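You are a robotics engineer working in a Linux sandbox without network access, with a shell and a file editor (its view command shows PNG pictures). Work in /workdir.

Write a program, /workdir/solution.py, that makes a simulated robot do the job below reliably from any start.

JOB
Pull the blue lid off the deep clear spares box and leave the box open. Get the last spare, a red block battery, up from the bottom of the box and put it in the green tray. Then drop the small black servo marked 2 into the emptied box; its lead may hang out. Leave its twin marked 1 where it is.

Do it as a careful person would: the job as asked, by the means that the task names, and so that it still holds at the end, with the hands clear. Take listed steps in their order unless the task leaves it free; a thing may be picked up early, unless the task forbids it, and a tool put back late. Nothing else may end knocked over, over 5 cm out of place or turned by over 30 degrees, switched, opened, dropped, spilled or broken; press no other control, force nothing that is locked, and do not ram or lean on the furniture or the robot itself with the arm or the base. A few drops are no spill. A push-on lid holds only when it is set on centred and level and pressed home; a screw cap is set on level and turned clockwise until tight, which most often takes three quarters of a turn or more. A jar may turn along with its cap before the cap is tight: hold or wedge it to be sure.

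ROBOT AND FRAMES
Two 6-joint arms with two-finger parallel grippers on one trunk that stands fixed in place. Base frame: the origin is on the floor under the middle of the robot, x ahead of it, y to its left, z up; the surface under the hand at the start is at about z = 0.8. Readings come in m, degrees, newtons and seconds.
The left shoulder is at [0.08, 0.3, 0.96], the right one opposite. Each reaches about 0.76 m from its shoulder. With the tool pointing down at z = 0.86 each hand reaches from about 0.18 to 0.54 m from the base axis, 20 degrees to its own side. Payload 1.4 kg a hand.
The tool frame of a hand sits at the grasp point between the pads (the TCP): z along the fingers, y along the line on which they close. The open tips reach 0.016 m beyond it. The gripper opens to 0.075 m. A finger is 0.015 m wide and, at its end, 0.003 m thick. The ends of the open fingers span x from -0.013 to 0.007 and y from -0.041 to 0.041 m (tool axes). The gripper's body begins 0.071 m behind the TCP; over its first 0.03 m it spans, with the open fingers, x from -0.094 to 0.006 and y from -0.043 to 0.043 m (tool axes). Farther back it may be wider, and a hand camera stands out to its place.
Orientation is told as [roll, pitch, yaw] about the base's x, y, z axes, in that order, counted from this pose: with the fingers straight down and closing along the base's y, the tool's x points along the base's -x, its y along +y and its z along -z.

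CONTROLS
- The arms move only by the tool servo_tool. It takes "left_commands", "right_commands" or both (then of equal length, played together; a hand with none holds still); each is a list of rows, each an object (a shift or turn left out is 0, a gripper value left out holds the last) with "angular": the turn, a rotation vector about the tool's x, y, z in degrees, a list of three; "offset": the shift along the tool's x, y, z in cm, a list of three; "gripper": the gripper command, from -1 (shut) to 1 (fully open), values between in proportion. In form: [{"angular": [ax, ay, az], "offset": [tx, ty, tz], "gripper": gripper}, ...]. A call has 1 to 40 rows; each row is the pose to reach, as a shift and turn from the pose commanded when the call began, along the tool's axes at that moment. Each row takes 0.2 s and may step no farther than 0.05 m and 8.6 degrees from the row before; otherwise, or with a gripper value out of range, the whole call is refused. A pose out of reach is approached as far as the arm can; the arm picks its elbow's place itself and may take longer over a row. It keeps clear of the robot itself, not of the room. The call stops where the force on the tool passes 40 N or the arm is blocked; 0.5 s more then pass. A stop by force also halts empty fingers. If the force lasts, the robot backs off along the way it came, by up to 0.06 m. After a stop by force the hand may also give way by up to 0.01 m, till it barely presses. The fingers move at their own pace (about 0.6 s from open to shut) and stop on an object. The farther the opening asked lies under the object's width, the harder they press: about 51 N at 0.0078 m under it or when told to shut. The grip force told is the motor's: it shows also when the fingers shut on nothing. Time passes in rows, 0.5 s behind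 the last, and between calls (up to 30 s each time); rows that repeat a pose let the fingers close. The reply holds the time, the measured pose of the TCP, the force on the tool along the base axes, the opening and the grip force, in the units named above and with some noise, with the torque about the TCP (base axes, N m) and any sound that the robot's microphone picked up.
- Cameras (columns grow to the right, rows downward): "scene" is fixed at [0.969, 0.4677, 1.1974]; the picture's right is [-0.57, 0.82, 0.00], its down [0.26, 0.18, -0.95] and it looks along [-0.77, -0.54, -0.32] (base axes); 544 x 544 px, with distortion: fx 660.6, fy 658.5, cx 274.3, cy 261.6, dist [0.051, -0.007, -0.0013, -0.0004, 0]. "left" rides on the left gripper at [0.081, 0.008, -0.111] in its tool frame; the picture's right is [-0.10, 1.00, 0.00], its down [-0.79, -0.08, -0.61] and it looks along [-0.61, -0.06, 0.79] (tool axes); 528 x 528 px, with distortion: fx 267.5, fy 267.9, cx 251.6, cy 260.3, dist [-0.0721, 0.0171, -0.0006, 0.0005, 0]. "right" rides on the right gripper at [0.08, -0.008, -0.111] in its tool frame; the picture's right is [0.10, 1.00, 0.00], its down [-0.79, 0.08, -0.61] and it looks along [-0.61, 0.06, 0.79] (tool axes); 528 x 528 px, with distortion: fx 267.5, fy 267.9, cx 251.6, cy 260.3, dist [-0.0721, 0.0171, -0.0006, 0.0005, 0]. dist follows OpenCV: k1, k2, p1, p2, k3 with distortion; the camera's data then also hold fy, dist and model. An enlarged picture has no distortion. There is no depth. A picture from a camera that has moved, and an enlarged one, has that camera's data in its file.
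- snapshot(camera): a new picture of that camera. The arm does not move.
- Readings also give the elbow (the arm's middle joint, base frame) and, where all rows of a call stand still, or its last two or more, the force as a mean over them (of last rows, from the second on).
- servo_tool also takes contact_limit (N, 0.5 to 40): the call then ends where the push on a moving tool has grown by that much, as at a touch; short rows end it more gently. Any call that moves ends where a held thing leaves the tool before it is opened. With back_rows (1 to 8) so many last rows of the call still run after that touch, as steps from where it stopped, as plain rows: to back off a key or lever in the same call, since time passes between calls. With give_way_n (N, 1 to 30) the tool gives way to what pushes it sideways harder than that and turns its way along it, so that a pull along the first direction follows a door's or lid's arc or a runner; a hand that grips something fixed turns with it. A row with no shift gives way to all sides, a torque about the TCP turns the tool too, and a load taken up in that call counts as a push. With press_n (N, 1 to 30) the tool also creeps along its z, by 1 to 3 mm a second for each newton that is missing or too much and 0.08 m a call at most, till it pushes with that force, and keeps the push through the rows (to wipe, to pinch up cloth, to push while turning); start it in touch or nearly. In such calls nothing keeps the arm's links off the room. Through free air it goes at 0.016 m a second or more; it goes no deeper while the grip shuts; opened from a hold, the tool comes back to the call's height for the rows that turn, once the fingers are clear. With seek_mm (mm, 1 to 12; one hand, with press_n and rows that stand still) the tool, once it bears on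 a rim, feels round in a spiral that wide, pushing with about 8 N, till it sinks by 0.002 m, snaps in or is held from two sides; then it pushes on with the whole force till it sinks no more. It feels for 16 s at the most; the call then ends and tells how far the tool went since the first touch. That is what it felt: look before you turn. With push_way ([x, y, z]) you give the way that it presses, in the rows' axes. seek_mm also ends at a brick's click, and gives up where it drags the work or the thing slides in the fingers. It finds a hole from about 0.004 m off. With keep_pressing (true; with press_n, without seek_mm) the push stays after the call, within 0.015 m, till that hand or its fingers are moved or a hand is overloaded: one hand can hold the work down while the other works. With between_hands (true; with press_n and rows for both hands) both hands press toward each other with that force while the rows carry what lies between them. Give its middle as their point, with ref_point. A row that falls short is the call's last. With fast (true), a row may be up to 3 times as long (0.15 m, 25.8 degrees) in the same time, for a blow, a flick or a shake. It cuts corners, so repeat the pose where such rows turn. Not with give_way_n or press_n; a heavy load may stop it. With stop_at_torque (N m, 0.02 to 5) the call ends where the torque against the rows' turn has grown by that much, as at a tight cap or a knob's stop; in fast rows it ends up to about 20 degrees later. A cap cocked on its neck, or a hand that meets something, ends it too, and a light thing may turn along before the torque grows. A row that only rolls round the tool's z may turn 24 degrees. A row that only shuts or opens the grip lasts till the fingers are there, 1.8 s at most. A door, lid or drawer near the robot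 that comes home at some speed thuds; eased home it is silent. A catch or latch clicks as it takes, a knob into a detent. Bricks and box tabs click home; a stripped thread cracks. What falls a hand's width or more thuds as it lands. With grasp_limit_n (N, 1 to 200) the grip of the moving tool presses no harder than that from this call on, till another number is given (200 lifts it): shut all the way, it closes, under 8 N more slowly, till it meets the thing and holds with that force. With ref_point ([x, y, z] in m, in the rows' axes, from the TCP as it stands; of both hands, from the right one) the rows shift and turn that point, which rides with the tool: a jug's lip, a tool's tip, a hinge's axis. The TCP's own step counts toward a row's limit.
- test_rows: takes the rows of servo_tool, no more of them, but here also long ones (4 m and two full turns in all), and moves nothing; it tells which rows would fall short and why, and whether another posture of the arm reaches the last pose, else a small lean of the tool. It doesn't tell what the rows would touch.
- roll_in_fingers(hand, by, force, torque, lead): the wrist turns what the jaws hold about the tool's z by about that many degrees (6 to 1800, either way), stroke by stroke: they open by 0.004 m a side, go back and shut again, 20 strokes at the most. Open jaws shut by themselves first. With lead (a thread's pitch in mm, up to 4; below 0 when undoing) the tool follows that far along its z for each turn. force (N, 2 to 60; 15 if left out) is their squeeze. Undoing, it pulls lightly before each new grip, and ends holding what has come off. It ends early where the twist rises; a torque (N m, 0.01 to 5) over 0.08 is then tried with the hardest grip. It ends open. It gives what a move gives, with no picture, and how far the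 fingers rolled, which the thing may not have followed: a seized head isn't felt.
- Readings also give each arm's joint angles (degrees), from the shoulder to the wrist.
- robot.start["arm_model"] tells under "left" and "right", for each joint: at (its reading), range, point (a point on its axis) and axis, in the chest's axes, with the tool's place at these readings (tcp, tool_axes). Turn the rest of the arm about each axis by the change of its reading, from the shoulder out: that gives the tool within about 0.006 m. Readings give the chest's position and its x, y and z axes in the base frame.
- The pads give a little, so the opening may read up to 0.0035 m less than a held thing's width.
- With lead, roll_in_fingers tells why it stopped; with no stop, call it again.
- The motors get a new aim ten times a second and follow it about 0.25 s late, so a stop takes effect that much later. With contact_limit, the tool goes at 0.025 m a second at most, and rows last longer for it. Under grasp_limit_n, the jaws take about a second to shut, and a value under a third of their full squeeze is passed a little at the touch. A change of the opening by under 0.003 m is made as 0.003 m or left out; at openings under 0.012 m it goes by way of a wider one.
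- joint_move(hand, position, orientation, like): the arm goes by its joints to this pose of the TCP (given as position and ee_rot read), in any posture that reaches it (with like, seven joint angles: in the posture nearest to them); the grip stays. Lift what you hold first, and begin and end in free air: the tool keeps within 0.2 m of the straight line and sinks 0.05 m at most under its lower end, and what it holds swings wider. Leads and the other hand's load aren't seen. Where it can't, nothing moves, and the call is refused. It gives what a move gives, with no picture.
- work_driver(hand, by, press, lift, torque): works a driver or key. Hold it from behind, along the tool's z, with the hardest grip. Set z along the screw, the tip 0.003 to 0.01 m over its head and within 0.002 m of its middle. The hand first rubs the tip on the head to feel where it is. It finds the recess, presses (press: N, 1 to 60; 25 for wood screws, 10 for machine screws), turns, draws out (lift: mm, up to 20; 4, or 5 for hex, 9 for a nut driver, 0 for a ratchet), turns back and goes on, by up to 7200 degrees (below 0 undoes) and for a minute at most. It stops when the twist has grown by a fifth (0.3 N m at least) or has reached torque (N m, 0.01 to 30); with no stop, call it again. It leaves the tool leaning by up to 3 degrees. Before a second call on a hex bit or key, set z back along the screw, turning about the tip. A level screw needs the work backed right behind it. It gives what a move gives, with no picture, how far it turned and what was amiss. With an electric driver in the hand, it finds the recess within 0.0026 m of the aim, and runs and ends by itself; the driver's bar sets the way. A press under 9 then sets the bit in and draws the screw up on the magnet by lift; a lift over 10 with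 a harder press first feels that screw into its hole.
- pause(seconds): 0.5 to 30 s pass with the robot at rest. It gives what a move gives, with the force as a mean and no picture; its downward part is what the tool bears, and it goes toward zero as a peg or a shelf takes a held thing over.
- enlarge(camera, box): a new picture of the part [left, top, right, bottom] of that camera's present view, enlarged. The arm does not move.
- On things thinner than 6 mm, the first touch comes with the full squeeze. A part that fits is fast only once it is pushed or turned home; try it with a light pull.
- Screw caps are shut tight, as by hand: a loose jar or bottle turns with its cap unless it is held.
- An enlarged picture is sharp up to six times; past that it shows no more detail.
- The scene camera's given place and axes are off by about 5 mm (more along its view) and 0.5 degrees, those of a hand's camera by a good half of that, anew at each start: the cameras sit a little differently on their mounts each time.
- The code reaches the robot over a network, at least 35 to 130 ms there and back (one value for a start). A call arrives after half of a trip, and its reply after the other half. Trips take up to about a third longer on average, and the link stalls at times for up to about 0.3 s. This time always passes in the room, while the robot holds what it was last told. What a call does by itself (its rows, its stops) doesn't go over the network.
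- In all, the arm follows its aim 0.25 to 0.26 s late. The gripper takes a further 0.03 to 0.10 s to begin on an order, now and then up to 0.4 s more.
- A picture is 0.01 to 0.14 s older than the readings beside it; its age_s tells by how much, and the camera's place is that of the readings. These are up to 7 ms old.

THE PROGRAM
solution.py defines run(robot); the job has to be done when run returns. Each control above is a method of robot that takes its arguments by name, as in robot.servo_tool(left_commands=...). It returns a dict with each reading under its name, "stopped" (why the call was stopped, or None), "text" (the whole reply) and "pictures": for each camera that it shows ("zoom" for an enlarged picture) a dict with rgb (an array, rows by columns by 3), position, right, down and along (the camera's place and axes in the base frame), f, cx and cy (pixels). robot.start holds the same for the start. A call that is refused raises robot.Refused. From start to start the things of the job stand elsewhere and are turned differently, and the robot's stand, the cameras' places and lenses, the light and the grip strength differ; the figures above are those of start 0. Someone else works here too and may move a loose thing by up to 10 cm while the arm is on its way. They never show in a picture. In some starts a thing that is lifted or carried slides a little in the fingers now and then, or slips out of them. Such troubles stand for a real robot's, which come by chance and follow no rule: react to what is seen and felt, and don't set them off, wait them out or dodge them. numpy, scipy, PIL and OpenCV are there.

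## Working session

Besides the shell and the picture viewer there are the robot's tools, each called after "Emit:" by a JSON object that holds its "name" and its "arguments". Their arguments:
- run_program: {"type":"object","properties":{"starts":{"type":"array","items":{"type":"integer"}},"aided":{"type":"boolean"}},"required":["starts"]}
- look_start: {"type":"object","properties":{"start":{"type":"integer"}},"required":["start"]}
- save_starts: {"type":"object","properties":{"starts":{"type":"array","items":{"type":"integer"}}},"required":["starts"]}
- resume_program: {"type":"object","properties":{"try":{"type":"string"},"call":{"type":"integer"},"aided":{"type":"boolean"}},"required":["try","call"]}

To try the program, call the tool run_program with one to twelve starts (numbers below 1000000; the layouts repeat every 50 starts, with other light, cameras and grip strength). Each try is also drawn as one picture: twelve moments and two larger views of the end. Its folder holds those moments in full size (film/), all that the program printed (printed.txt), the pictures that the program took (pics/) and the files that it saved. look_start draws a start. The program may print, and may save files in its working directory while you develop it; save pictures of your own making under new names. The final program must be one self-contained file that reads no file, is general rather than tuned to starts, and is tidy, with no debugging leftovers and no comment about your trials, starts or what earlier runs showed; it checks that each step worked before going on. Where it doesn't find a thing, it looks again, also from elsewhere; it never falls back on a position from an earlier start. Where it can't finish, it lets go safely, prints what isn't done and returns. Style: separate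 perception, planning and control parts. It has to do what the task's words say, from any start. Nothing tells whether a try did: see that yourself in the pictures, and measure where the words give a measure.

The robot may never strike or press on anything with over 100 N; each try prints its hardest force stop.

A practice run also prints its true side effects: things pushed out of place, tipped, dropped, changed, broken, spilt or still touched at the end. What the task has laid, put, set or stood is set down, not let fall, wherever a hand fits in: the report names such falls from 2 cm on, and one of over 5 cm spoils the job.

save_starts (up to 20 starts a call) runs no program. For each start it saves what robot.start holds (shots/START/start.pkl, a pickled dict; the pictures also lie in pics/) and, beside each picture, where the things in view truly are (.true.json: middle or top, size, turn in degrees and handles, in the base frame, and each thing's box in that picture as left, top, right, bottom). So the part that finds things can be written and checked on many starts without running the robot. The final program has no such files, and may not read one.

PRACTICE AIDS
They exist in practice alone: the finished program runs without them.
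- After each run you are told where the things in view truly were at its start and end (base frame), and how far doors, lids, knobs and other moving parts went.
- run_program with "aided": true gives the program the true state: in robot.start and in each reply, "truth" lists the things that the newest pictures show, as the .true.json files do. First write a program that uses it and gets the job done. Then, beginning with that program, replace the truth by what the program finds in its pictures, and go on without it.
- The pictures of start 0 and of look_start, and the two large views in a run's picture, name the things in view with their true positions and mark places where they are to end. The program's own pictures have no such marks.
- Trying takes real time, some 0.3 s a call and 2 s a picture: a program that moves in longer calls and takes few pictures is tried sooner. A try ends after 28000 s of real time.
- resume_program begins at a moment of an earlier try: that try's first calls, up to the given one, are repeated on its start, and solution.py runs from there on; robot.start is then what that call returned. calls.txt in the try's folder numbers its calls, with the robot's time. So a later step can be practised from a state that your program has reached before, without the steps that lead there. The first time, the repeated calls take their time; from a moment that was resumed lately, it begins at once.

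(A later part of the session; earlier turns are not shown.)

Emit:
{"name": "run_program", "arguments": {"starts": [31007,41213,52519,63322,74128,85631,96436,107738,218244,329549]}}

```text
start 31007: the program ran to its end; ended at 266 s after 140 calls; force stops 0; side effects: none; picture: runs/049_start31007/film.png
truly, at the start (base frame, m): spares box middle [0.38, -0.15, 0.83], turned -90.0 degrees; block battery middle [0.38, -0.18, 0.828], turned -90.0 degrees; passed parts tray top [0.328, 0.035, 0.803], turned 42.0 degrees; number two micro servo middle [0.635, 0.048, 0.806], turned -39.0 degrees; lid middle [0.38, -0.15, 0.859], turned -90.0 degrees; brass standoff middle [0.547, 0.333, 0.802], turned -50.0 degrees; wire offcut middle [0.55, -0.361, 0.801], turned -80.0 degrees; small nylon gear middle [0.58, 0.27, 0.804], turned -90.0 degrees; splitter board middle [0.565, -0.175, 0.804], turned -102.0 degrees; servo holder middle [0.585, 0.41, 0.808], turned -90.0 degrees; splitter board middle [0.64, -0.25, 0.804], turned -82.0 degrees; power bank middle [0.561, 0.087, 0.807], turned -84.0 degrees; passed parts tray middle [0.328, 0.035, 0.811], turned 42.0 degrees; big speed controller middle [0.635, 0.129, 0.805], turned -63.0 degrees; soldering iron middle [0.673, -0.48, 0.84], turned -90.0 degrees; battery pack middle [0.585, 0.55, 0.829], turned -80.0 degrees
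truly, at the end (base frame, m): spares box middle [0.379, -0.139, 0.83], turned -91.0 degrees; block battery middle [0.323, 0.035, 0.828], turned -170.0 degrees; passed parts tray top [0.328, 0.035, 0.803], turned 42.0 degrees; number two micro servo middle [0.386, -0.124, 0.812], turned -5.0 degrees; servo lead middle [0.401, -0.19, 0.842]; lid middle [0.433, 0.228, 0.808], turned -61.0 degrees; wire offcut middle [0.55, -0.361, 0.801], turned -80.0 degrees; number two servo plug middle [0.474, -0.186, 0.807], turned -12.0 degrees; soldering iron middle [0.673, -0.48, 0.84], turned -90.0 degrees; number two servo shaft middle [0.393, -0.109, 0.809], turned to 20.0 degrees (shut -90.0, open 90.0); splitter board middle [0.565, -0.175, 0.804], turned -102.0 degrees; splitter board middle [0.64, -0.25, 0.804], turned -82.0 degrees; iron cord middle [0.641, -0.582, 0.808]; iron stand middle [0.68, -0.48, 0.825], turned -90.0 degrees; passed parts tray middle [0.328, 0.035, 0.811], turned 42.0 degrees; power bank middle [0.561, 0.087, 0.807], turned -84.0 degrees
truly, parts that move: sweep button slides from 0 (shut) to 2 (open) mm: -0 at the start, -0 to -0 on the way, -0 at the end; number two servo shaft turns from -90 (shut) to 90 (open) degrees: 20 at the start, 20 to 20 on the way, 20 at the end; centre button slides from 0 (shut) to 2 (open) mm: -0 at the start, -0 to -0 on the way, -0 at the end; number one servo shaft turns from -90 (shut) to 90 (open) degrees: -35 at the start, -35 to -35 on the way, -35 at the end; big controller brake switch slides from 0 (shut) to 2 (open) mm: 0 at the start, 0 to 0 on the way, 0 at the end
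The job is done.

start 41213: the program ran to its end; ended at 270 s after 149 calls; force stops 0; side effects: none; picture: runs/049_start41213/film.png
truly, at the start (base frame, m): spares box middle [0.43, -0.1, 0.83], turned -90.0 degrees; block battery middle [0.43, -0.13, 0.828], turned -90.0 degrees; passed parts tray top [0.446, 0.115, 0.803], turned 81.0 degrees; number two micro servo middle [0.685, 0.098, 0.806], turned -39.0 degrees; lid middle [0.43, -0.1, 0.859], turned -90.0 degrees; passed parts tray middle [0.446, 0.115, 0.811], turned 81.0 degrees; wire offcut middle [0.6, -0.311, 0.801], turned -80.0 degrees; brass standoff middle [0.597, 0.383, 0.802], turned -50.0 degrees; small nylon gear middle [0.63, 0.32, 0.804], turned -90.0 degrees; power bank middle [0.611, 0.137, 0.807], turned -84.0 degrees; splitter board middle [0.615, -0.125, 0.804], turned -102.0 degrees; big speed controller middle [0.685, 0.179, 0.805], turned -63.0 degrees; splitter board middle [0.69, -0.2, 0.804], turned -82.0 degrees; motor wire middle [0.671, 0.139, 0.803]; motor wire middle [0.677, 0.141, 0.804]; capacitor wire middle [0.686, 0.156, 0.803]
truly, at the end (base frame, m): spares box middle [0.43, -0.09, 0.83], turned -89.0 degrees; block battery middle [0.447, 0.117, 0.828], turned -91.0 degrees; passed parts tray top [0.446, 0.115, 0.803], turned 81.0 degrees; number two micro servo middle [0.429, -0.092, 0.813], turned 3.0 degrees; lid middle [0.543, 0.32, 0.808], turned -60.0 degrees; small nylon gear middle [0.63, 0.32, 0.804], turned -90.0 degrees; servo lead middle [0.456, -0.145, 0.834]; passed parts tray middle [0.446, 0.115, 0.811], turned 81.0 degrees; wire offcut middle [0.6, -0.311, 0.801], turned -80.0 degrees; soldering iron middle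 [0.723, -0.43, 0.84], turned -90.0 degrees; number two servo shaft middle [0.434, -0.077, 0.808], turned to 20.0 degrees (shut -90.0, open 90.0); power bank middle [0.611, 0.137, 0.807], turned -84.0 degrees; iron cord middle [0.691, -0.532, 0.808]; number two servo plug middle [0.512, -0.095, 0.802], turned 18.0 degrees; big speed controller middle [0.685, 0.179, 0.805], turned -63.0 degrees; iron stand middle [0.73, -0.43, 0.825], turned -90.0 degrees
truly, parts that move: number two servo shaft turns from -90 (shut) to 90 (open) degrees: 20 at the start, 20 to 20 on the way, 20 at the end; number one servo shaft turns from -90 (shut) to 90 (open) degrees: -35 at the start, -35 to -35 on the way, -35 at the end; big controller brake switch slides from 0 (shut) to 2 (open) mm: 0 at the start, 0 to 0 on the way, 0 at the end; sweep button slides from 0 (shut) to 2 (open) mm: -0 at the start, -0 to -0 on the way, -0 at the end
The job is done.

start 52519: the program ran to its end; ended at 269 s after 140 calls; force stops 0; side effects: none; picture: runs/049_start52519/film.png
truly, at the start (base frame, m): spares box middle [0.48, -0.1, 0.83], turned -90.0 degrees; block battery middle [0.48, -0.13, 0.828], turned -90.0 degrees; passed parts tray top [0.533, 0.184, 0.803], turned -84.0 degrees; number two micro servo middle [0.735, 0.098, 0.806], turned -39.0 degrees; passed parts tray middle [0.533, 0.184, 0.811], turned -84.0 degrees; lid middle [0.48, -0.1, 0.859], turned -90.0 degrees; brass standoff middle [0.647, 0.383, 0.802], turned -50.0 degrees; small nylon gear middle [0.68, 0.32, 0.804], turned -90.0 degrees; power bank middle [0.661, 0.137, 0.807], turned -84.0 degrees; splitter board middle [0.665, -0.125, 0.804], turned -102.0 degrees;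 big speed controller middle [0.735, 0.179, 0.805], turned -63.0 degrees; splitter board middle [0.74, -0.2, 0.804], turned -82.0 degrees; motor wire middle [0.721, 0.139, 0.803]; motor wire middle [0.727, 0.141, 0.804]; capacitor wire middle [0.736, 0.156, 0.803]; cable tie middle [0.666, 0.015, 0.802], turned 91.0 degrees
truly, at the end (base frame, m): spares box middle [0.48, -0.09, 0.83], turned -90.0 degrees; block battery middle [0.53, 0.181, 0.828], turned -138.0 degrees; passed parts tray top [0.533, 0.184, 0.803], turned -84.0 degrees; number two micro servo middle [0.483, -0.088, 0.813], turned 9.0 degrees; lid middle [0.503, 0.416, 0.808], turned -59.0 degrees; passed parts tray middle [0.533, 0.184, 0.811], turned -84.0 degrees; brass standoff middle [0.647, 0.383, 0.802], turned -50.0 degrees; servo lead middle [0.516, -0.141, 0.832]; wire offcut middle [0.65, -0.311, 0.801], turned -80.0 degrees; small nylon gear middle [0.68, 0.32, 0.804], turned -90.0 degrees; number two servo shaft middle [0.486, -0.072, 0.808], turned to 20.0 degrees (shut -90.0, open 90.0); soldering iron middle [0.773, -0.43, 0.84], turned -90.0 degrees; number two servo plug middle [0.57, -0.088, 0.802], turned 21.0 degrees
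truly, parts that move: number two servo shaft turns from -90 (shut) to 90 (open) degrees: 20 at the start, 20 to 20 on the way, 20 at the end; sweep button slides from 0 (shut) to 2 (open) mm: -0 at the start, -0 to -0 on the way, -0 at the end; centre button slides from 0 (shut) to 2 (open) mm: -0 at the start, -0 to -0 on the way, -0 at the end; pulse knob turns from 0 (shut) to 270 (open) degrees: 67.5 at the start, 67.5 to 67.5 on the way, 67.5 at the end; big controller brake switch slides from 0 (shut) to 2 (open) mm: 0 at the start, 0 to 0 on the way, 0 at the end; number one servo shaft turns from -90 (shut) to 90 (open) degrees: -35 at the start, -35 to -35 on the way, -35 at the end
The job is done.

start 63322: the program ran to its end; ended at 270 s after 141 calls; force stops 0; side effects: none; picture: runs/049_start63322/film.png
truly, at the start (base frame, m): spares box middle [0.48, -0.15, 0.83], turned -90.0 degrees; block battery middle [0.48, -0.18, 0.828], turned -90.0 degrees; passed parts tray top [0.454, 0.046, 0.803], turned -86.0 degrees; number two micro servo middle [0.735, 0.048, 0.806], turned -39.0 degrees; lid middle [0.48, -0.15, 0.859], turned -90.0 degrees; brass standoff middle [0.647, 0.333, 0.802], turned -50.0 degrees; passed parts tray middle [0.454, 0.046, 0.811], turned -86.0 degrees; small nylon gear middle [0.68, 0.27, 0.804], turned -90.0 degrees; splitter board middle [0.665, -0.175, 0.804], turned -102.0 degrees; power bank middle [0.661, 0.087, 0.807], turned -84.0 degrees; splitter board middle [0.74, -0.25, 0.804], turned -82.0 degrees; cable tie middle [0.666, -0.035, 0.802], turned 91.0 degrees; battery pack middle [0.685, 0.55, 0.829], turned -80.0 degrees; big speed controller middle [0.735, 0.129, 0.805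], turned -63.0 degrees; motor wire middle [0.721, 0.089, 0.803]; motor wire middle [0.727, 0.091, 0.804]
truly, at the end (base frame, m): spares box middle [0.478, -0.139, 0.83], turned -90.0 degrees; block battery middle [0.451, 0.047, 0.828], turned -150.0 degrees; passed parts tray top [0.454, 0.046, 0.803], turned -86.0 degrees; number two micro servo middle [0.483, -0.143, 0.813], turned -15.0 degrees; servo lead middle [0.496, -0.196, 0.846]; lid middle [0.551, 0.258, 0.808], turned -60.0 degrees; brass standoff middle [0.647, 0.333, 0.802], turned -50.0 degrees; number two servo shaft middle [0.492, -0.129, 0.808], turned to 20.0 degrees (shut -90.0, open 90.0); number two servo plug middle [0.561, -0.171, 0.806], turned 2.0 degrees; small nylon gear middle [0.68, 0.27, 0.804], turned -90.0 degrees; passed parts tray middle [0.454, 0.046, 0.811], turned -86.0 degrees; soldering iron middle [0.773, -0.48, 0.84], turned -90.0 degrees; splitter board middle [0.665, -0.175, 0.804], turned -102.0 degrees
truly, parts that move: number two servo shaft turns from -90 (shut) to 90 (open) degrees: 20 at the start, 20 to 20 on the way, 20 at the end; big controller brake switch slides from 0 (shut) to 2 (open) mm: 0 at the start, 0 to 0 on the way, 0 at the end; number one servo shaft turns from -90 (shut) to 90 (open) degrees: -35 at the start, -35 to -35 on the way, -35 at the end
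The job is done.

start 74128: the program ran to its end; ended at 272 s after 141 calls; force stops 0; side effects: none; picture: runs/049_start74128/film.png
truly, at the start (base frame, m): spares box middle [0.38, -0.2, 0.83], turned -90.0 degrees; block battery middle [0.38, -0.23, 0.828], turned -90.0 degrees; passed parts tray top [0.327, 0.038, 0.803], turned 141.0 degrees; number two micro servo middle [0.635, -0.002, 0.806], turned -39.0 degrees; lid middle [0.38, -0.2, 0.859], turned -90.0 degrees; brass standoff middle [0.547, 0.283, 0.802], turned -50.0 degrees; splitter board middle [0.565, -0.225, 0.804], turned -102.0 degrees; servo holder middle [0.585, 0.36, 0.808], turned -90.0 degrees; small nylon gear middle [0.58, 0.22, 0.804], turned -90.0 degrees; splitter board middle [0.64, -0.3, 0.804], turned -82.0 degrees; cable tie middle [0.566, -0.085, 0.802], turned 91.0 degrees; passed parts tray middle [0.327, 0.038, 0.811], turned 141.0 degrees; battery pack middle [0.585, 0.5, 0.829], turned -80.0 degrees; battery pack middle [0.558, 0.558, 0.807], turned -104.0 degrees; power bank middle [0.561, 0.037, 0.807], turned -84.0 degrees; servo lead middle [0.617, -0.063, 0.803]
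truly, at the end (base frame, m): spares box middle [0.378, -0.19, 0.83], turned -90.0 degrees; block battery middle [0.324, 0.037, 0.828], turned -168.0 degrees; passed parts tray top [0.327, 0.038, 0.803], turned 142.0 degrees; number two micro servo middle [0.381, -0.182, 0.815], turned -28.0 degrees; servo lead middle [0.387, -0.233, 0.853]; number two servo plug middle [0.457, -0.228, 0.807], turned -12.0 degrees; wire offcut middle [0.55, -0.411, 0.801], turned -80.0 degrees; number two servo shaft middle [0.392, -0.172, 0.807], turned to 20.0 degrees (shut -90.0, open 90.0); brass standoff middle [0.547, 0.283, 0.802], turned -50.0 degrees; lid middle [0.471, 0.194, 0.808], turned -90.0 degrees; splitter board middle [0.565, -0.225, 0.804], turned -102.0 degrees; soldering iron middle [0.673, -0.53, 0.84], turned -90.0 degrees; splitter board middle [0.64, -0.3, 0.804], turned -82.0 degrees; small nylon gear middle [0.58, 0.22, 0.804], turned -90.0 degrees; iron stand middle [0.68, -0.53, 0.825], turned -90.0 degrees; iron cord middle [0.641, -0.632, 0.808]
truly, parts that move: centre button slides from 0 (shut) to 2 (open) mm: -0 at the start, -0 to -0 on the way, -0 at the end; sweep button slides from 0 (shut) to 2 (open) mm: -0 at the start, -0 to -0 on the way, -0 at the end; number two servo shaft turns from -90 (shut) to 90 (open) degrees: 20 at the start, 20 to 20 on the way, 20 at the end; number one servo shaft turns from -90 (shut) to 90 (open) degrees: -35 at the start, -35 to -35 on the way, -35 at the end; big controller brake switch slides from 0 (shut) to 2 (open) mm: 0 at the start, 0 to 0 on the way, 0 at the end
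The job is done.

start 85631: the program ran to its end; ended at 271 s after 140 calls; force stops 0; side effects: none; picture: runs/049_start85631/film.png
truly, at the start (base frame, m): spares box middle [0.43, -0.1, 0.83], turned -90.0 degrees; block battery middle [0.43, -0.13, 0.828], turned -90.0 degrees; passed parts tray top [0.412, 0.133, 0.803], turned -18.0 degrees; number two micro servo middle [0.685, 0.098, 0.806], turned -39.0 degrees; passed parts tray middle [0.412, 0.133, 0.811], turned -18.0 degrees; lid middle [0.43, -0.1, 0.859], turned -90.0 degrees; wire offcut middle [0.6, -0.311, 0.801], turned -80.0 degrees; small nylon gear middle [0.63, 0.32, 0.804], turned -90.0 degrees; wire offcut middle [0.635, -0.331, 0.801], turned -30.0 degrees; power bank middle [0.611, 0.137, 0.807], turned -84.0 degrees; splitter board middle [0.615, -0.125, 0.804], turned -102.0 degrees; splitter board middle [0.69, -0.2, 0.804], turned -82.0 degrees; big speed controller middle [0.685, 0.179, 0.805], turned -63.0 degrees; motor wire middle [0.671, 0.139, 0.803]; motor wire middle [0.677, 0.141, 0.804]; battery lead middle [0.724, 0.177, 0.802]
truly, at the end (base frame, m): spares box middle [0.43, -0.092, 0.83], turned -89.0 degrees; block battery middle [0.411, 0.136, 0.828], turned -36.0 degrees; passed parts tray top [0.412, 0.133, 0.803], turned -18.0 degrees; number two micro servo middle [0.433, -0.092, 0.813], turned 1.0 degrees; lid middle [0.522, 0.307, 0.808], turned -59.0 degrees; servo lead middle [0.458, -0.146, 0.833]; wire offcut middle [0.6, -0.311, 0.801], turned -80.0 degrees; passed parts tray middle [0.412, 0.133, 0.811], turned -18.0 degrees; wire offcut middle [0.635, -0.331, 0.801], turned -30.0 degrees; soldering iron middle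 [0.723, -0.43, 0.84], turned -90.0 degrees; number two servo shaft middle [0.438, -0.076, 0.808], turned to 20.0 degrees (shut -90.0, open 90.0); number two servo plug middle [0.516, -0.098, 0.802], turned 17.0 degrees; iron cord middle [0.691, -0.532, 0.808]; iron stand middle [0.73, -0.43, 0.825], turned -90.0 degrees; splitter board middle [0.615, -0.125, 0.804], turned -102.0 degrees; power bank middle [0.611, 0.137, 0.807], turned -84.0 degrees
truly, parts that move: number two servo shaft turns from -90 (shut) to 90 (open) degrees: 20 at the start, 20 to 20 on the way, 20 at the end; number one servo shaft turns from -90 (shut) to 90 (open) degrees: -35 at the start, -35 to -35 on the way, -35 at the end; big controller brake switch slides from 0 (shut) to 2 (open) mm: 0 at the start, 0 to 0 on the way, 0 at the end
The job is done.

start 96436: the program ran to its end; ended at 296 s after 163 calls; force stops 0; side effects: none; picture: runs/049_start96436/film.png
truly, at the start (base frame, m): spares box middle [0.38, -0.1, 0.83], turned -90.0 degrees; block battery middle [0.38, -0.13, 0.828], turned -90.0 degrees; passed parts tray top [0.375, 0.176, 0.803], turned 54.0 degrees; number two micro servo middle [0.635, 0.098, 0.806], turned -39.0 degrees; passed parts tray middle [0.375, 0.176, 0.811], turned 54.0 degrees; wire offcut middle [0.55, -0.311, 0.801], turned -80.0 degrees; brass standoff middle [0.547, 0.383, 0.802], turned -50.0 degrees; lid middle [0.38, -0.1, 0.859], turned -90.0 degrees; small nylon gear middle [0.58, 0.32, 0.804], turned -90.0 degrees; wire offcut middle [0.585, -0.331, 0.801], turned -30.0 degrees; power bank middle [0.561, 0.137, 0.807], turned -84.0 degrees; splitter board middle [0.565, -0.125, 0.804], turned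 -102.0 degrees; servo holder middle [0.585, 0.46, 0.808], turned -90.0 degrees; splitter board middle [0.64, -0.2, 0.804], turned -82.0 degrees; big speed controller middle [0.635, 0.179, 0.805], turned -63.0 degrees; motor wire middle [0.621, 0.139, 0.803]
truly, at the end (base frame, m): spares box middle [0.379, -0.092, 0.83], turned -89.0 degrees; block battery middle [0.375, 0.18, 0.828], turned -99.0 degrees; passed parts tray top [0.375, 0.176, 0.803], turned 54.0 degrees; number two micro servo middle [0.376, -0.092, 0.813], turned -2.0 degrees; lid middle [0.448, 0.401, 0.808], turned -58.0 degrees; brass standoff middle [0.547, 0.383, 0.802], turned -50.0 degrees; passed parts tray middle [0.375, 0.176, 0.811], turned 54.0 degrees; wire offcut middle [0.55, -0.311, 0.801], turned -80.0 degrees; servo lead middle [0.396, -0.15, 0.832]; small nylon gear middle [0.58, 0.32, 0.804], turned -90.0 degrees; soldering iron middle [0.673, -0.43, 0.84], turned -90.0 degrees; iron cord middle [0.641, -0.532, 0.808]; number two servo plug middle [0.461, -0.11, 0.803], turned 6.0 degrees; number two servo shaft middle [0.382, -0.077, 0.808], turned to 20.0 degrees (shut -90.0, open 90.0); iron stand middle [0.68, -0.43, 0.825], turned -90.0 degrees; power bank middle [0.561, 0.137, 0.807], turned -84.0 degrees
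truly, parts that move: number two servo shaft turns from -90 (shut) to 90 (open) degrees: 20 at the start, 20 to 20 on the way, 20 at the end; sweep button slides from 0 (shut) to 2 (open) mm: -0 at the start, -0 to -0 on the way, -0 at the end; centre button slides from 0 (shut) to 2 (open) mm: -0 at the start, -0 to -0 on the way, -0 at the end; pulse knob turns from 0 (shut) to 270 (open) degrees: 67.5 at the start, 67.5 to 67.5 on the way, 67.5 at the end; number one servo shaft turns from -90 (shut) to 90 (open) degrees: -35 at the start, -35 to -35 on the way, -35 at the end; big controller brake switch slides from 0 (shut) to 2 (open) mm: 0 at the start, 0 to 0 on the way, 0 at the end
The job is done.

start 107738: the program ran to its end; ended at 262 s after 138 calls; force stops 0; side effects: none; picture: runs/049_start107738/film.png
truly, at the start (base frame, m): spares box middle [0.48, -0.15, 0.83], turned -90.0 degrees; block battery middle [0.48, -0.18, 0.828], turned -90.0 degrees; passed parts tray top [0.454, 0.115, 0.803], turned -143.0 degrees; number two micro servo middle [0.735, 0.048, 0.806], turned -39.0 degrees; lid middle [0.48, -0.15, 0.859], turned -90.0 degrees; passed parts tray middle [0.454, 0.115, 0.811], turned -143.0 degrees; brass standoff middle [0.647, 0.333, 0.802], turned -50.0 degrees; wire offcut middle [0.65, -0.361, 0.801], turned -80.0 degrees; small nylon gear middle [0.68, 0.27, 0.804], turned -90.0 degrees; splitter board middle [0.665, -0.175, 0.804], turned -102.0 degrees; wire offcut middle [0.685, -0.381, 0.801], turned -30.0 degrees; servo holder middle [0.685, 0.41, 0.808], turned -90.0 degrees; power bank middle [0.661, 0.087, 0.807], turned -84.0 degrees; splitter board middle [0.74, -0.25, 0.804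], turned -82.0 degrees; cable tie middle [0.666, -0.035, 0.802], turned 91.0 degrees; battery pack middle [0.685, 0.55, 0.829], turned -80.0 degrees
truly, at the end (base frame, m): spares box middle [0.48, -0.137, 0.83], turned -90.0 degrees; block battery middle [0.453, 0.118, 0.828], turned -130.0 degrees; passed parts tray top [0.454, 0.115, 0.803], turned -143.0 degrees; number two micro servo middle [0.484, -0.127, 0.812], turned 6.0 degrees; lid middle [0.586, 0.256, 0.808], turned -60.0 degrees; servo lead middle [0.507, -0.178, 0.841]; passed parts tray middle [0.454, 0.115, 0.811], turned -143.0 degrees; brass standoff middle [0.647, 0.333, 0.802], turned -50.0 degrees; servo holder middle [0.685, 0.41, 0.808], turned -90.0 degrees; number two servo shaft middle [0.487, -0.111, 0.809], turned to 20.0 degrees (shut -90.0, open 90.0); wire offcut middle [0.685, -0.381, 0.801], turned -30.0 degrees; small nylon gear middle [0.68, 0.27, 0.804], turned -90.0 degrees; number two servo plug middle [0.568, -0.143, 0.807], turned 15.0 degrees; soldering iron middle [0.773, -0.48, 0.84], turned -90.0 degrees
truly, parts that move: number two servo shaft turns from -90 (shut) to 90 (open) degrees: 20 at the start, 20 to 20 on the way, 20 at the end; big controller brake switch slides from 0 (shut) to 2 (open) mm: 0 at the start, 0 to 0 on the way, -0 at the end; number one servo shaft turns from -90 (shut) to 90 (open) degrees: -35 at the start, -35 to -35 on the way, -35 at the end
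The job is done.

start 218244: the program ran to its end; ended at 276 s after 153 calls; force stops 0; side effects: none; picture: runs/049_start218244/film.png
truly, at the start (base frame, m): spares box middle [0.38, -0.15, 0.83], turned -90.0 degrees; block battery middle [0.38, -0.18, 0.828], turned -90.0 degrees; passed parts tray top [0.364, 0.232, 0.803], turned -51.0 degrees; number two micro servo middle [0.635, 0.048, 0.806], turned -39.0 degrees; passed parts tray middle [0.364, 0.232, 0.811], turned -51.0 degrees; lid middle [0.38, -0.15, 0.859], turned -90.0 degrees; brass standoff middle [0.547, 0.333, 0.802], turned -50.0 degrees; wire offcut middle [0.55, -0.361, 0.801], turned -80.0 degrees; small nylon gear middle [0.58, 0.27, 0.804], turned -90.0 degrees; splitter board middle [0.565, -0.175, 0.804], turned -102.0 degrees; servo holder middle [0.585, 0.41, 0.808], turned -90.0 degrees; splitter board middle [0.64, -0.25, 0.804], turned -82.0 degrees; power bank middle [0.561, 0.087, 0.807], turned -84.0 degrees; big speed controller middle [0.635, 0.129, 0.805], turned -63.0 degrees; soldering iron middle [0.673, -0.48, 0.84], turned -90.0 degrees; battery pack middle [0.585, 0.55, 0.829], turned -80.0 degrees
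truly, at the end (base frame, m): spares box middle [0.38, -0.14, 0.83], turned -90.0 degrees; block battery middle [0.362, 0.234, 0.828], turned -80.0 degrees; passed parts tray top [0.364, 0.232, 0.803], turned -51.0 degrees; number two micro servo middle [0.387, -0.123, 0.812], turned 3.0 degrees; lid middle [0.436, 0.421, 0.808], turned -60.0 degrees; passed parts tray middle [0.364, 0.232, 0.811], turned -51.0 degrees; servo lead middle [0.421, -0.185, 0.842]; wire offcut middle [0.55, -0.361, 0.801], turned -80.0 degrees; battery pack middle [0.585, 0.55, 0.829], turned -80.0 degrees; battery pack middle [0.558, 0.608, 0.807], turned -104.0 degrees; soldering iron middle [0.673, -0.48, 0.84], turned -90.0 degrees; number two servo plug middle [0.487, -0.155, 0.806], turned 12.0 degrees; number two servo shaft middle [0.392, -0.107, 0.808], turned to 20.0 degrees (shut -90.0, open 90.0); splitter board middle [0.565, -0.175, 0.804], turned -102.0 degrees; iron cord middle [0.641, -0.582, 0.808]; splitter board middle [0.64, -0.25, 0.804], turned -82.0 degrees
truly, parts that move: sweep button slides from 0 (shut) to 2 (open) mm: -0 at the start, -0 to -0 on the way, -0 at the end; number two servo shaft turns from -90 (shut) to 90 (open) degrees: 20 at the start, 20 to 20 on the way, 20 at the end; centre button slides from 0 (shut) to 2 (open) mm: -0 at the start, -0 to -0 on the way, -0 at the end; tester power switch turns from 0 (shut) to 24 (open) degrees: -0 at the start, -0 to -0 on the way, -0 at the end; big controller brake switch slides from 0 (shut) to 2 (open) mm: 0 at the start, 0 to 0 on the way, 0 at the end; number one servo shaft turns from -90 (shut) to 90 (open) degrees: -35 at the start, -35 to -35 on the way, -35 at the end
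The job is done.

start 329549: the program ran to its end; ended at 270 s after 141 calls; force stops 0; side effects: none; picture: runs/049_start329549/film.png
truly, at the start (base frame, m): spares box middle [0.43, -0.15, 0.83], turned -90.0 degrees; block battery middle [0.43, -0.18, 0.828], turned -90.0 degrees; passed parts tray top [0.387, 0.231, 0.803], turned 25.0 degrees; number two micro servo middle [0.685, 0.048, 0.806], turned -39.0 degrees; passed parts tray middle [0.387, 0.231, 0.811], turned 25.0 degrees; lid middle [0.43, -0.15, 0.859], turned -90.0 degrees; brass standoff middle [0.597, 0.333, 0.802], turned -50.0 degrees; wire offcut middle [0.6, -0.361, 0.801], turned -80.0 degrees; small nylon gear middle [0.63, 0.27, 0.804], turned -90.0 degrees; splitter board middle [0.615, -0.175, 0.804], turned -102.0 degrees; servo holder middle [0.635, 0.41, 0.808], turned -90.0 degrees; splitter board middle [0.69, -0.25, 0.804], turned -82.0 degrees; power bank middle [0.611, 0.087, 0.807], turned -84.0 degrees; big speed controller middle [0.685, 0.129, 0.805], turned -63.0 degrees; cable tie middle [0.616, -0.035, 0.802], turned 91.0 degrees; battery pack middle [0.635, 0.55, 0.829], turned -80.0 degrees
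truly, at the end (base frame, m): spares box middle [0.428, -0.139, 0.83], turned -90.0 degrees; block battery middle [0.389, 0.231, 0.828], turned -78.0 degrees; passed parts tray top [0.387, 0.231, 0.803], turned 25.0 degrees; number two micro servo middle [0.431, -0.124, 0.811], turned -4.0 degrees; lid middle [0.508, 0.448, 0.808], turned -60.0 degrees; passed parts tray middle [0.387, 0.231, 0.811], turned 25.0 degrees; servo lead middle [0.448, -0.193, 0.842]; wire offcut middle [0.6, -0.361, 0.801], turned -80.0 degrees; brass standoff middle [0.597, 0.333, 0.802], turned -50.0 degrees; number two servo plug middle [0.523, -0.194, 0.807], turned -16.0 degrees; servo holder middle [0.635, 0.41, 0.808], turned -90.0 degrees; number two servo shaft middle [0.437, -0.109, 0.809], turned to 20.0 degrees (shut -90.0, open 90.0); small nylon gear middle [0.63, 0.27, 0.804], turned -90.0 degrees; soldering iron middle [0.723, -0.48, 0.84], turned -90.0 degrees; splitter board middle [0.615, -0.175, 0.804], turned -102.0 degrees; splitter board middle [0.69, -0.25, 0.804], turned -82.0 degrees
truly, parts that move: number two servo shaft turns from -90 (shut) to 90 (open) degrees: 20 at the start, 20 to 20 on the way, 20 at the end; centre button slides from 0 (shut) to 2 (open) mm: -0 at the start, -0 to -0 on the way, -0 at the end; tester power switch turns from 0 (shut) to 24 (open) degrees: -0 at the start, -0 to -0 on the way, -0 at the end; store button slides from 0 (shut) to 2 (open) mm: -0 at the start, -0 to -0 on the way, -0 at the end; big controller brake switch slides from 0 (shut) to 2 (open) mm: 0 at the start, 0 to 0 on the way, 0 at the end; number one servo shaft turns from -90 (shut) to 90 (open) degrees: -35 at the start, -35 to -35 on the way, -35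 at the end
The job is done.
```

View /workdir/runs/049_start63322/film.png

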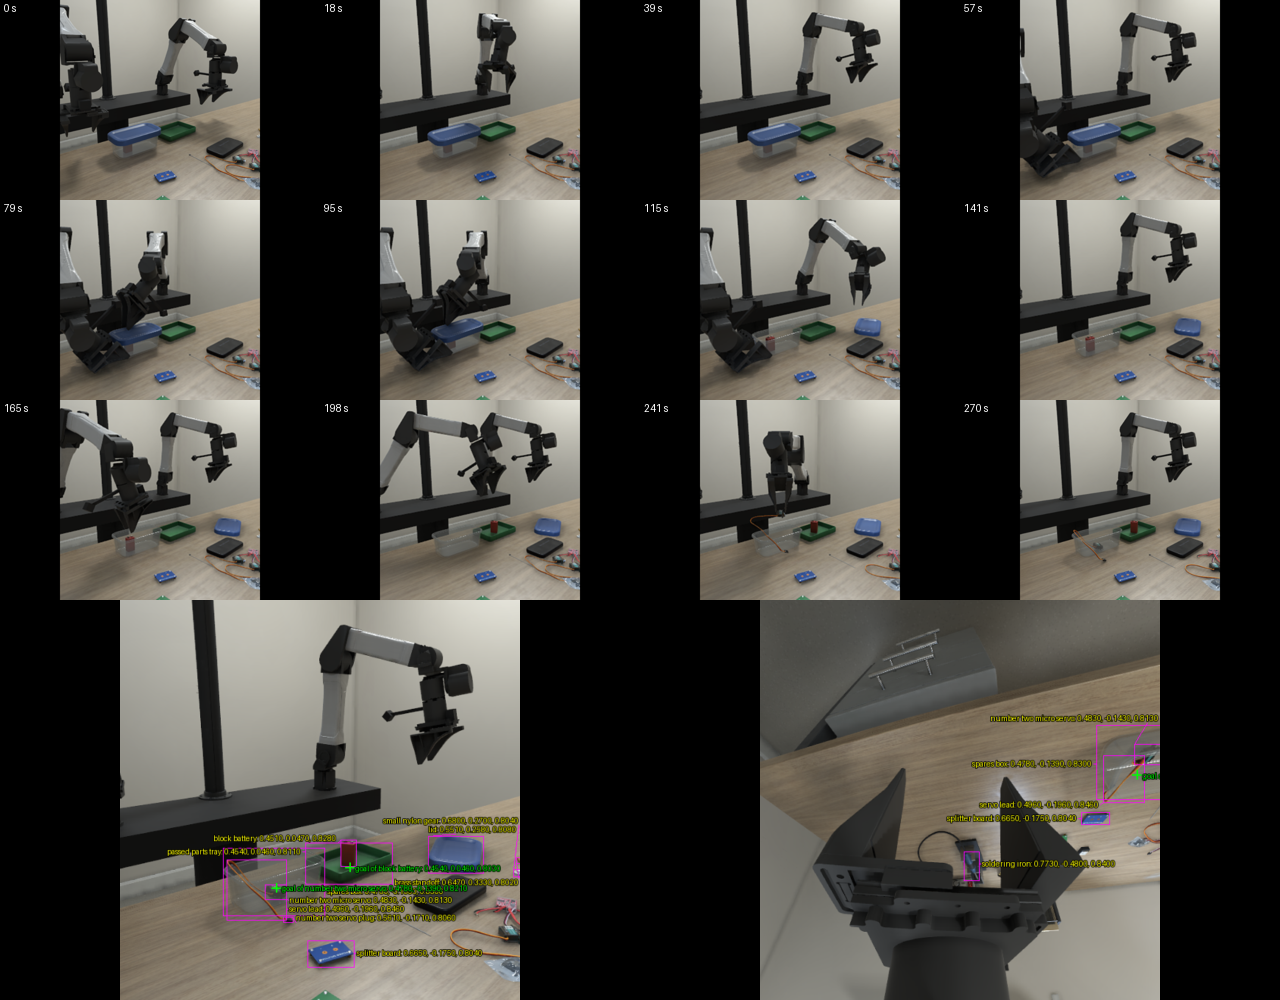

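```bash
cd /workdir && ls runs/049_start63322 runs/049_start63322/film && python3 - <<'EOF'
import cv2,glob,numpy as np
ims=[]
for d in sorted(glob.glob('runs/049_*')):
    f=sorted(glob.glob(d+'/film/*.png'))
    im=cv2.imread(f[-1]); im=cv2.resize(im,(480,int(480*im.shape[0]/im.shape[1])))
    cv2.putText(im,d.split('start')[1],(5,22),0,0.7,(0,255,255),2); ims.append(im)
while len(ims)%4: ims.append(np.zeros_like(ims[0]))
cv2.imwrite('tmp/ends049.png',np.vstack([np.hstack(ims[i:i+4]) for i in range(0,len(ims),4)]))
print(f)
EOF
cat runs/049_*/printed.txt | sort | uniq -c
```

```text
runs/049_start63322:
calls.txt
film
film.png
pics
printed.txt
solution.py

runs/049_start63322/film:
00_0s.png
01_18s.png
02_39s.png
03_57s.png
04_79s.png
05_95s.png
06_115s.png
07_141s.png
08_165s.png
09_198s.png
10_241s.png
11_270s.png
['runs/049_start96436/film/00_0s.png', 'runs/049_start96436/film/01_17s.png', 'runs/049_start96436/film/02_34s.png', 'runs/049_start96436/film/03_62s.png', 'runs/049_start96436/film/04_83s.png', 'runs/049_start96436/film/05_100s.png', 'runs/049_start96436/film/06_122s.png', 'runs/049_start96436/film/07_147s.png', 'runs/049_start96436/film/08_175s.png', 'runs/049_start96436/film/09_224s.png', 'runs/049_start96436/film/10_265s.png', 'runs/049_start96436/film/11_296s.png']
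     10 The job is done.
```

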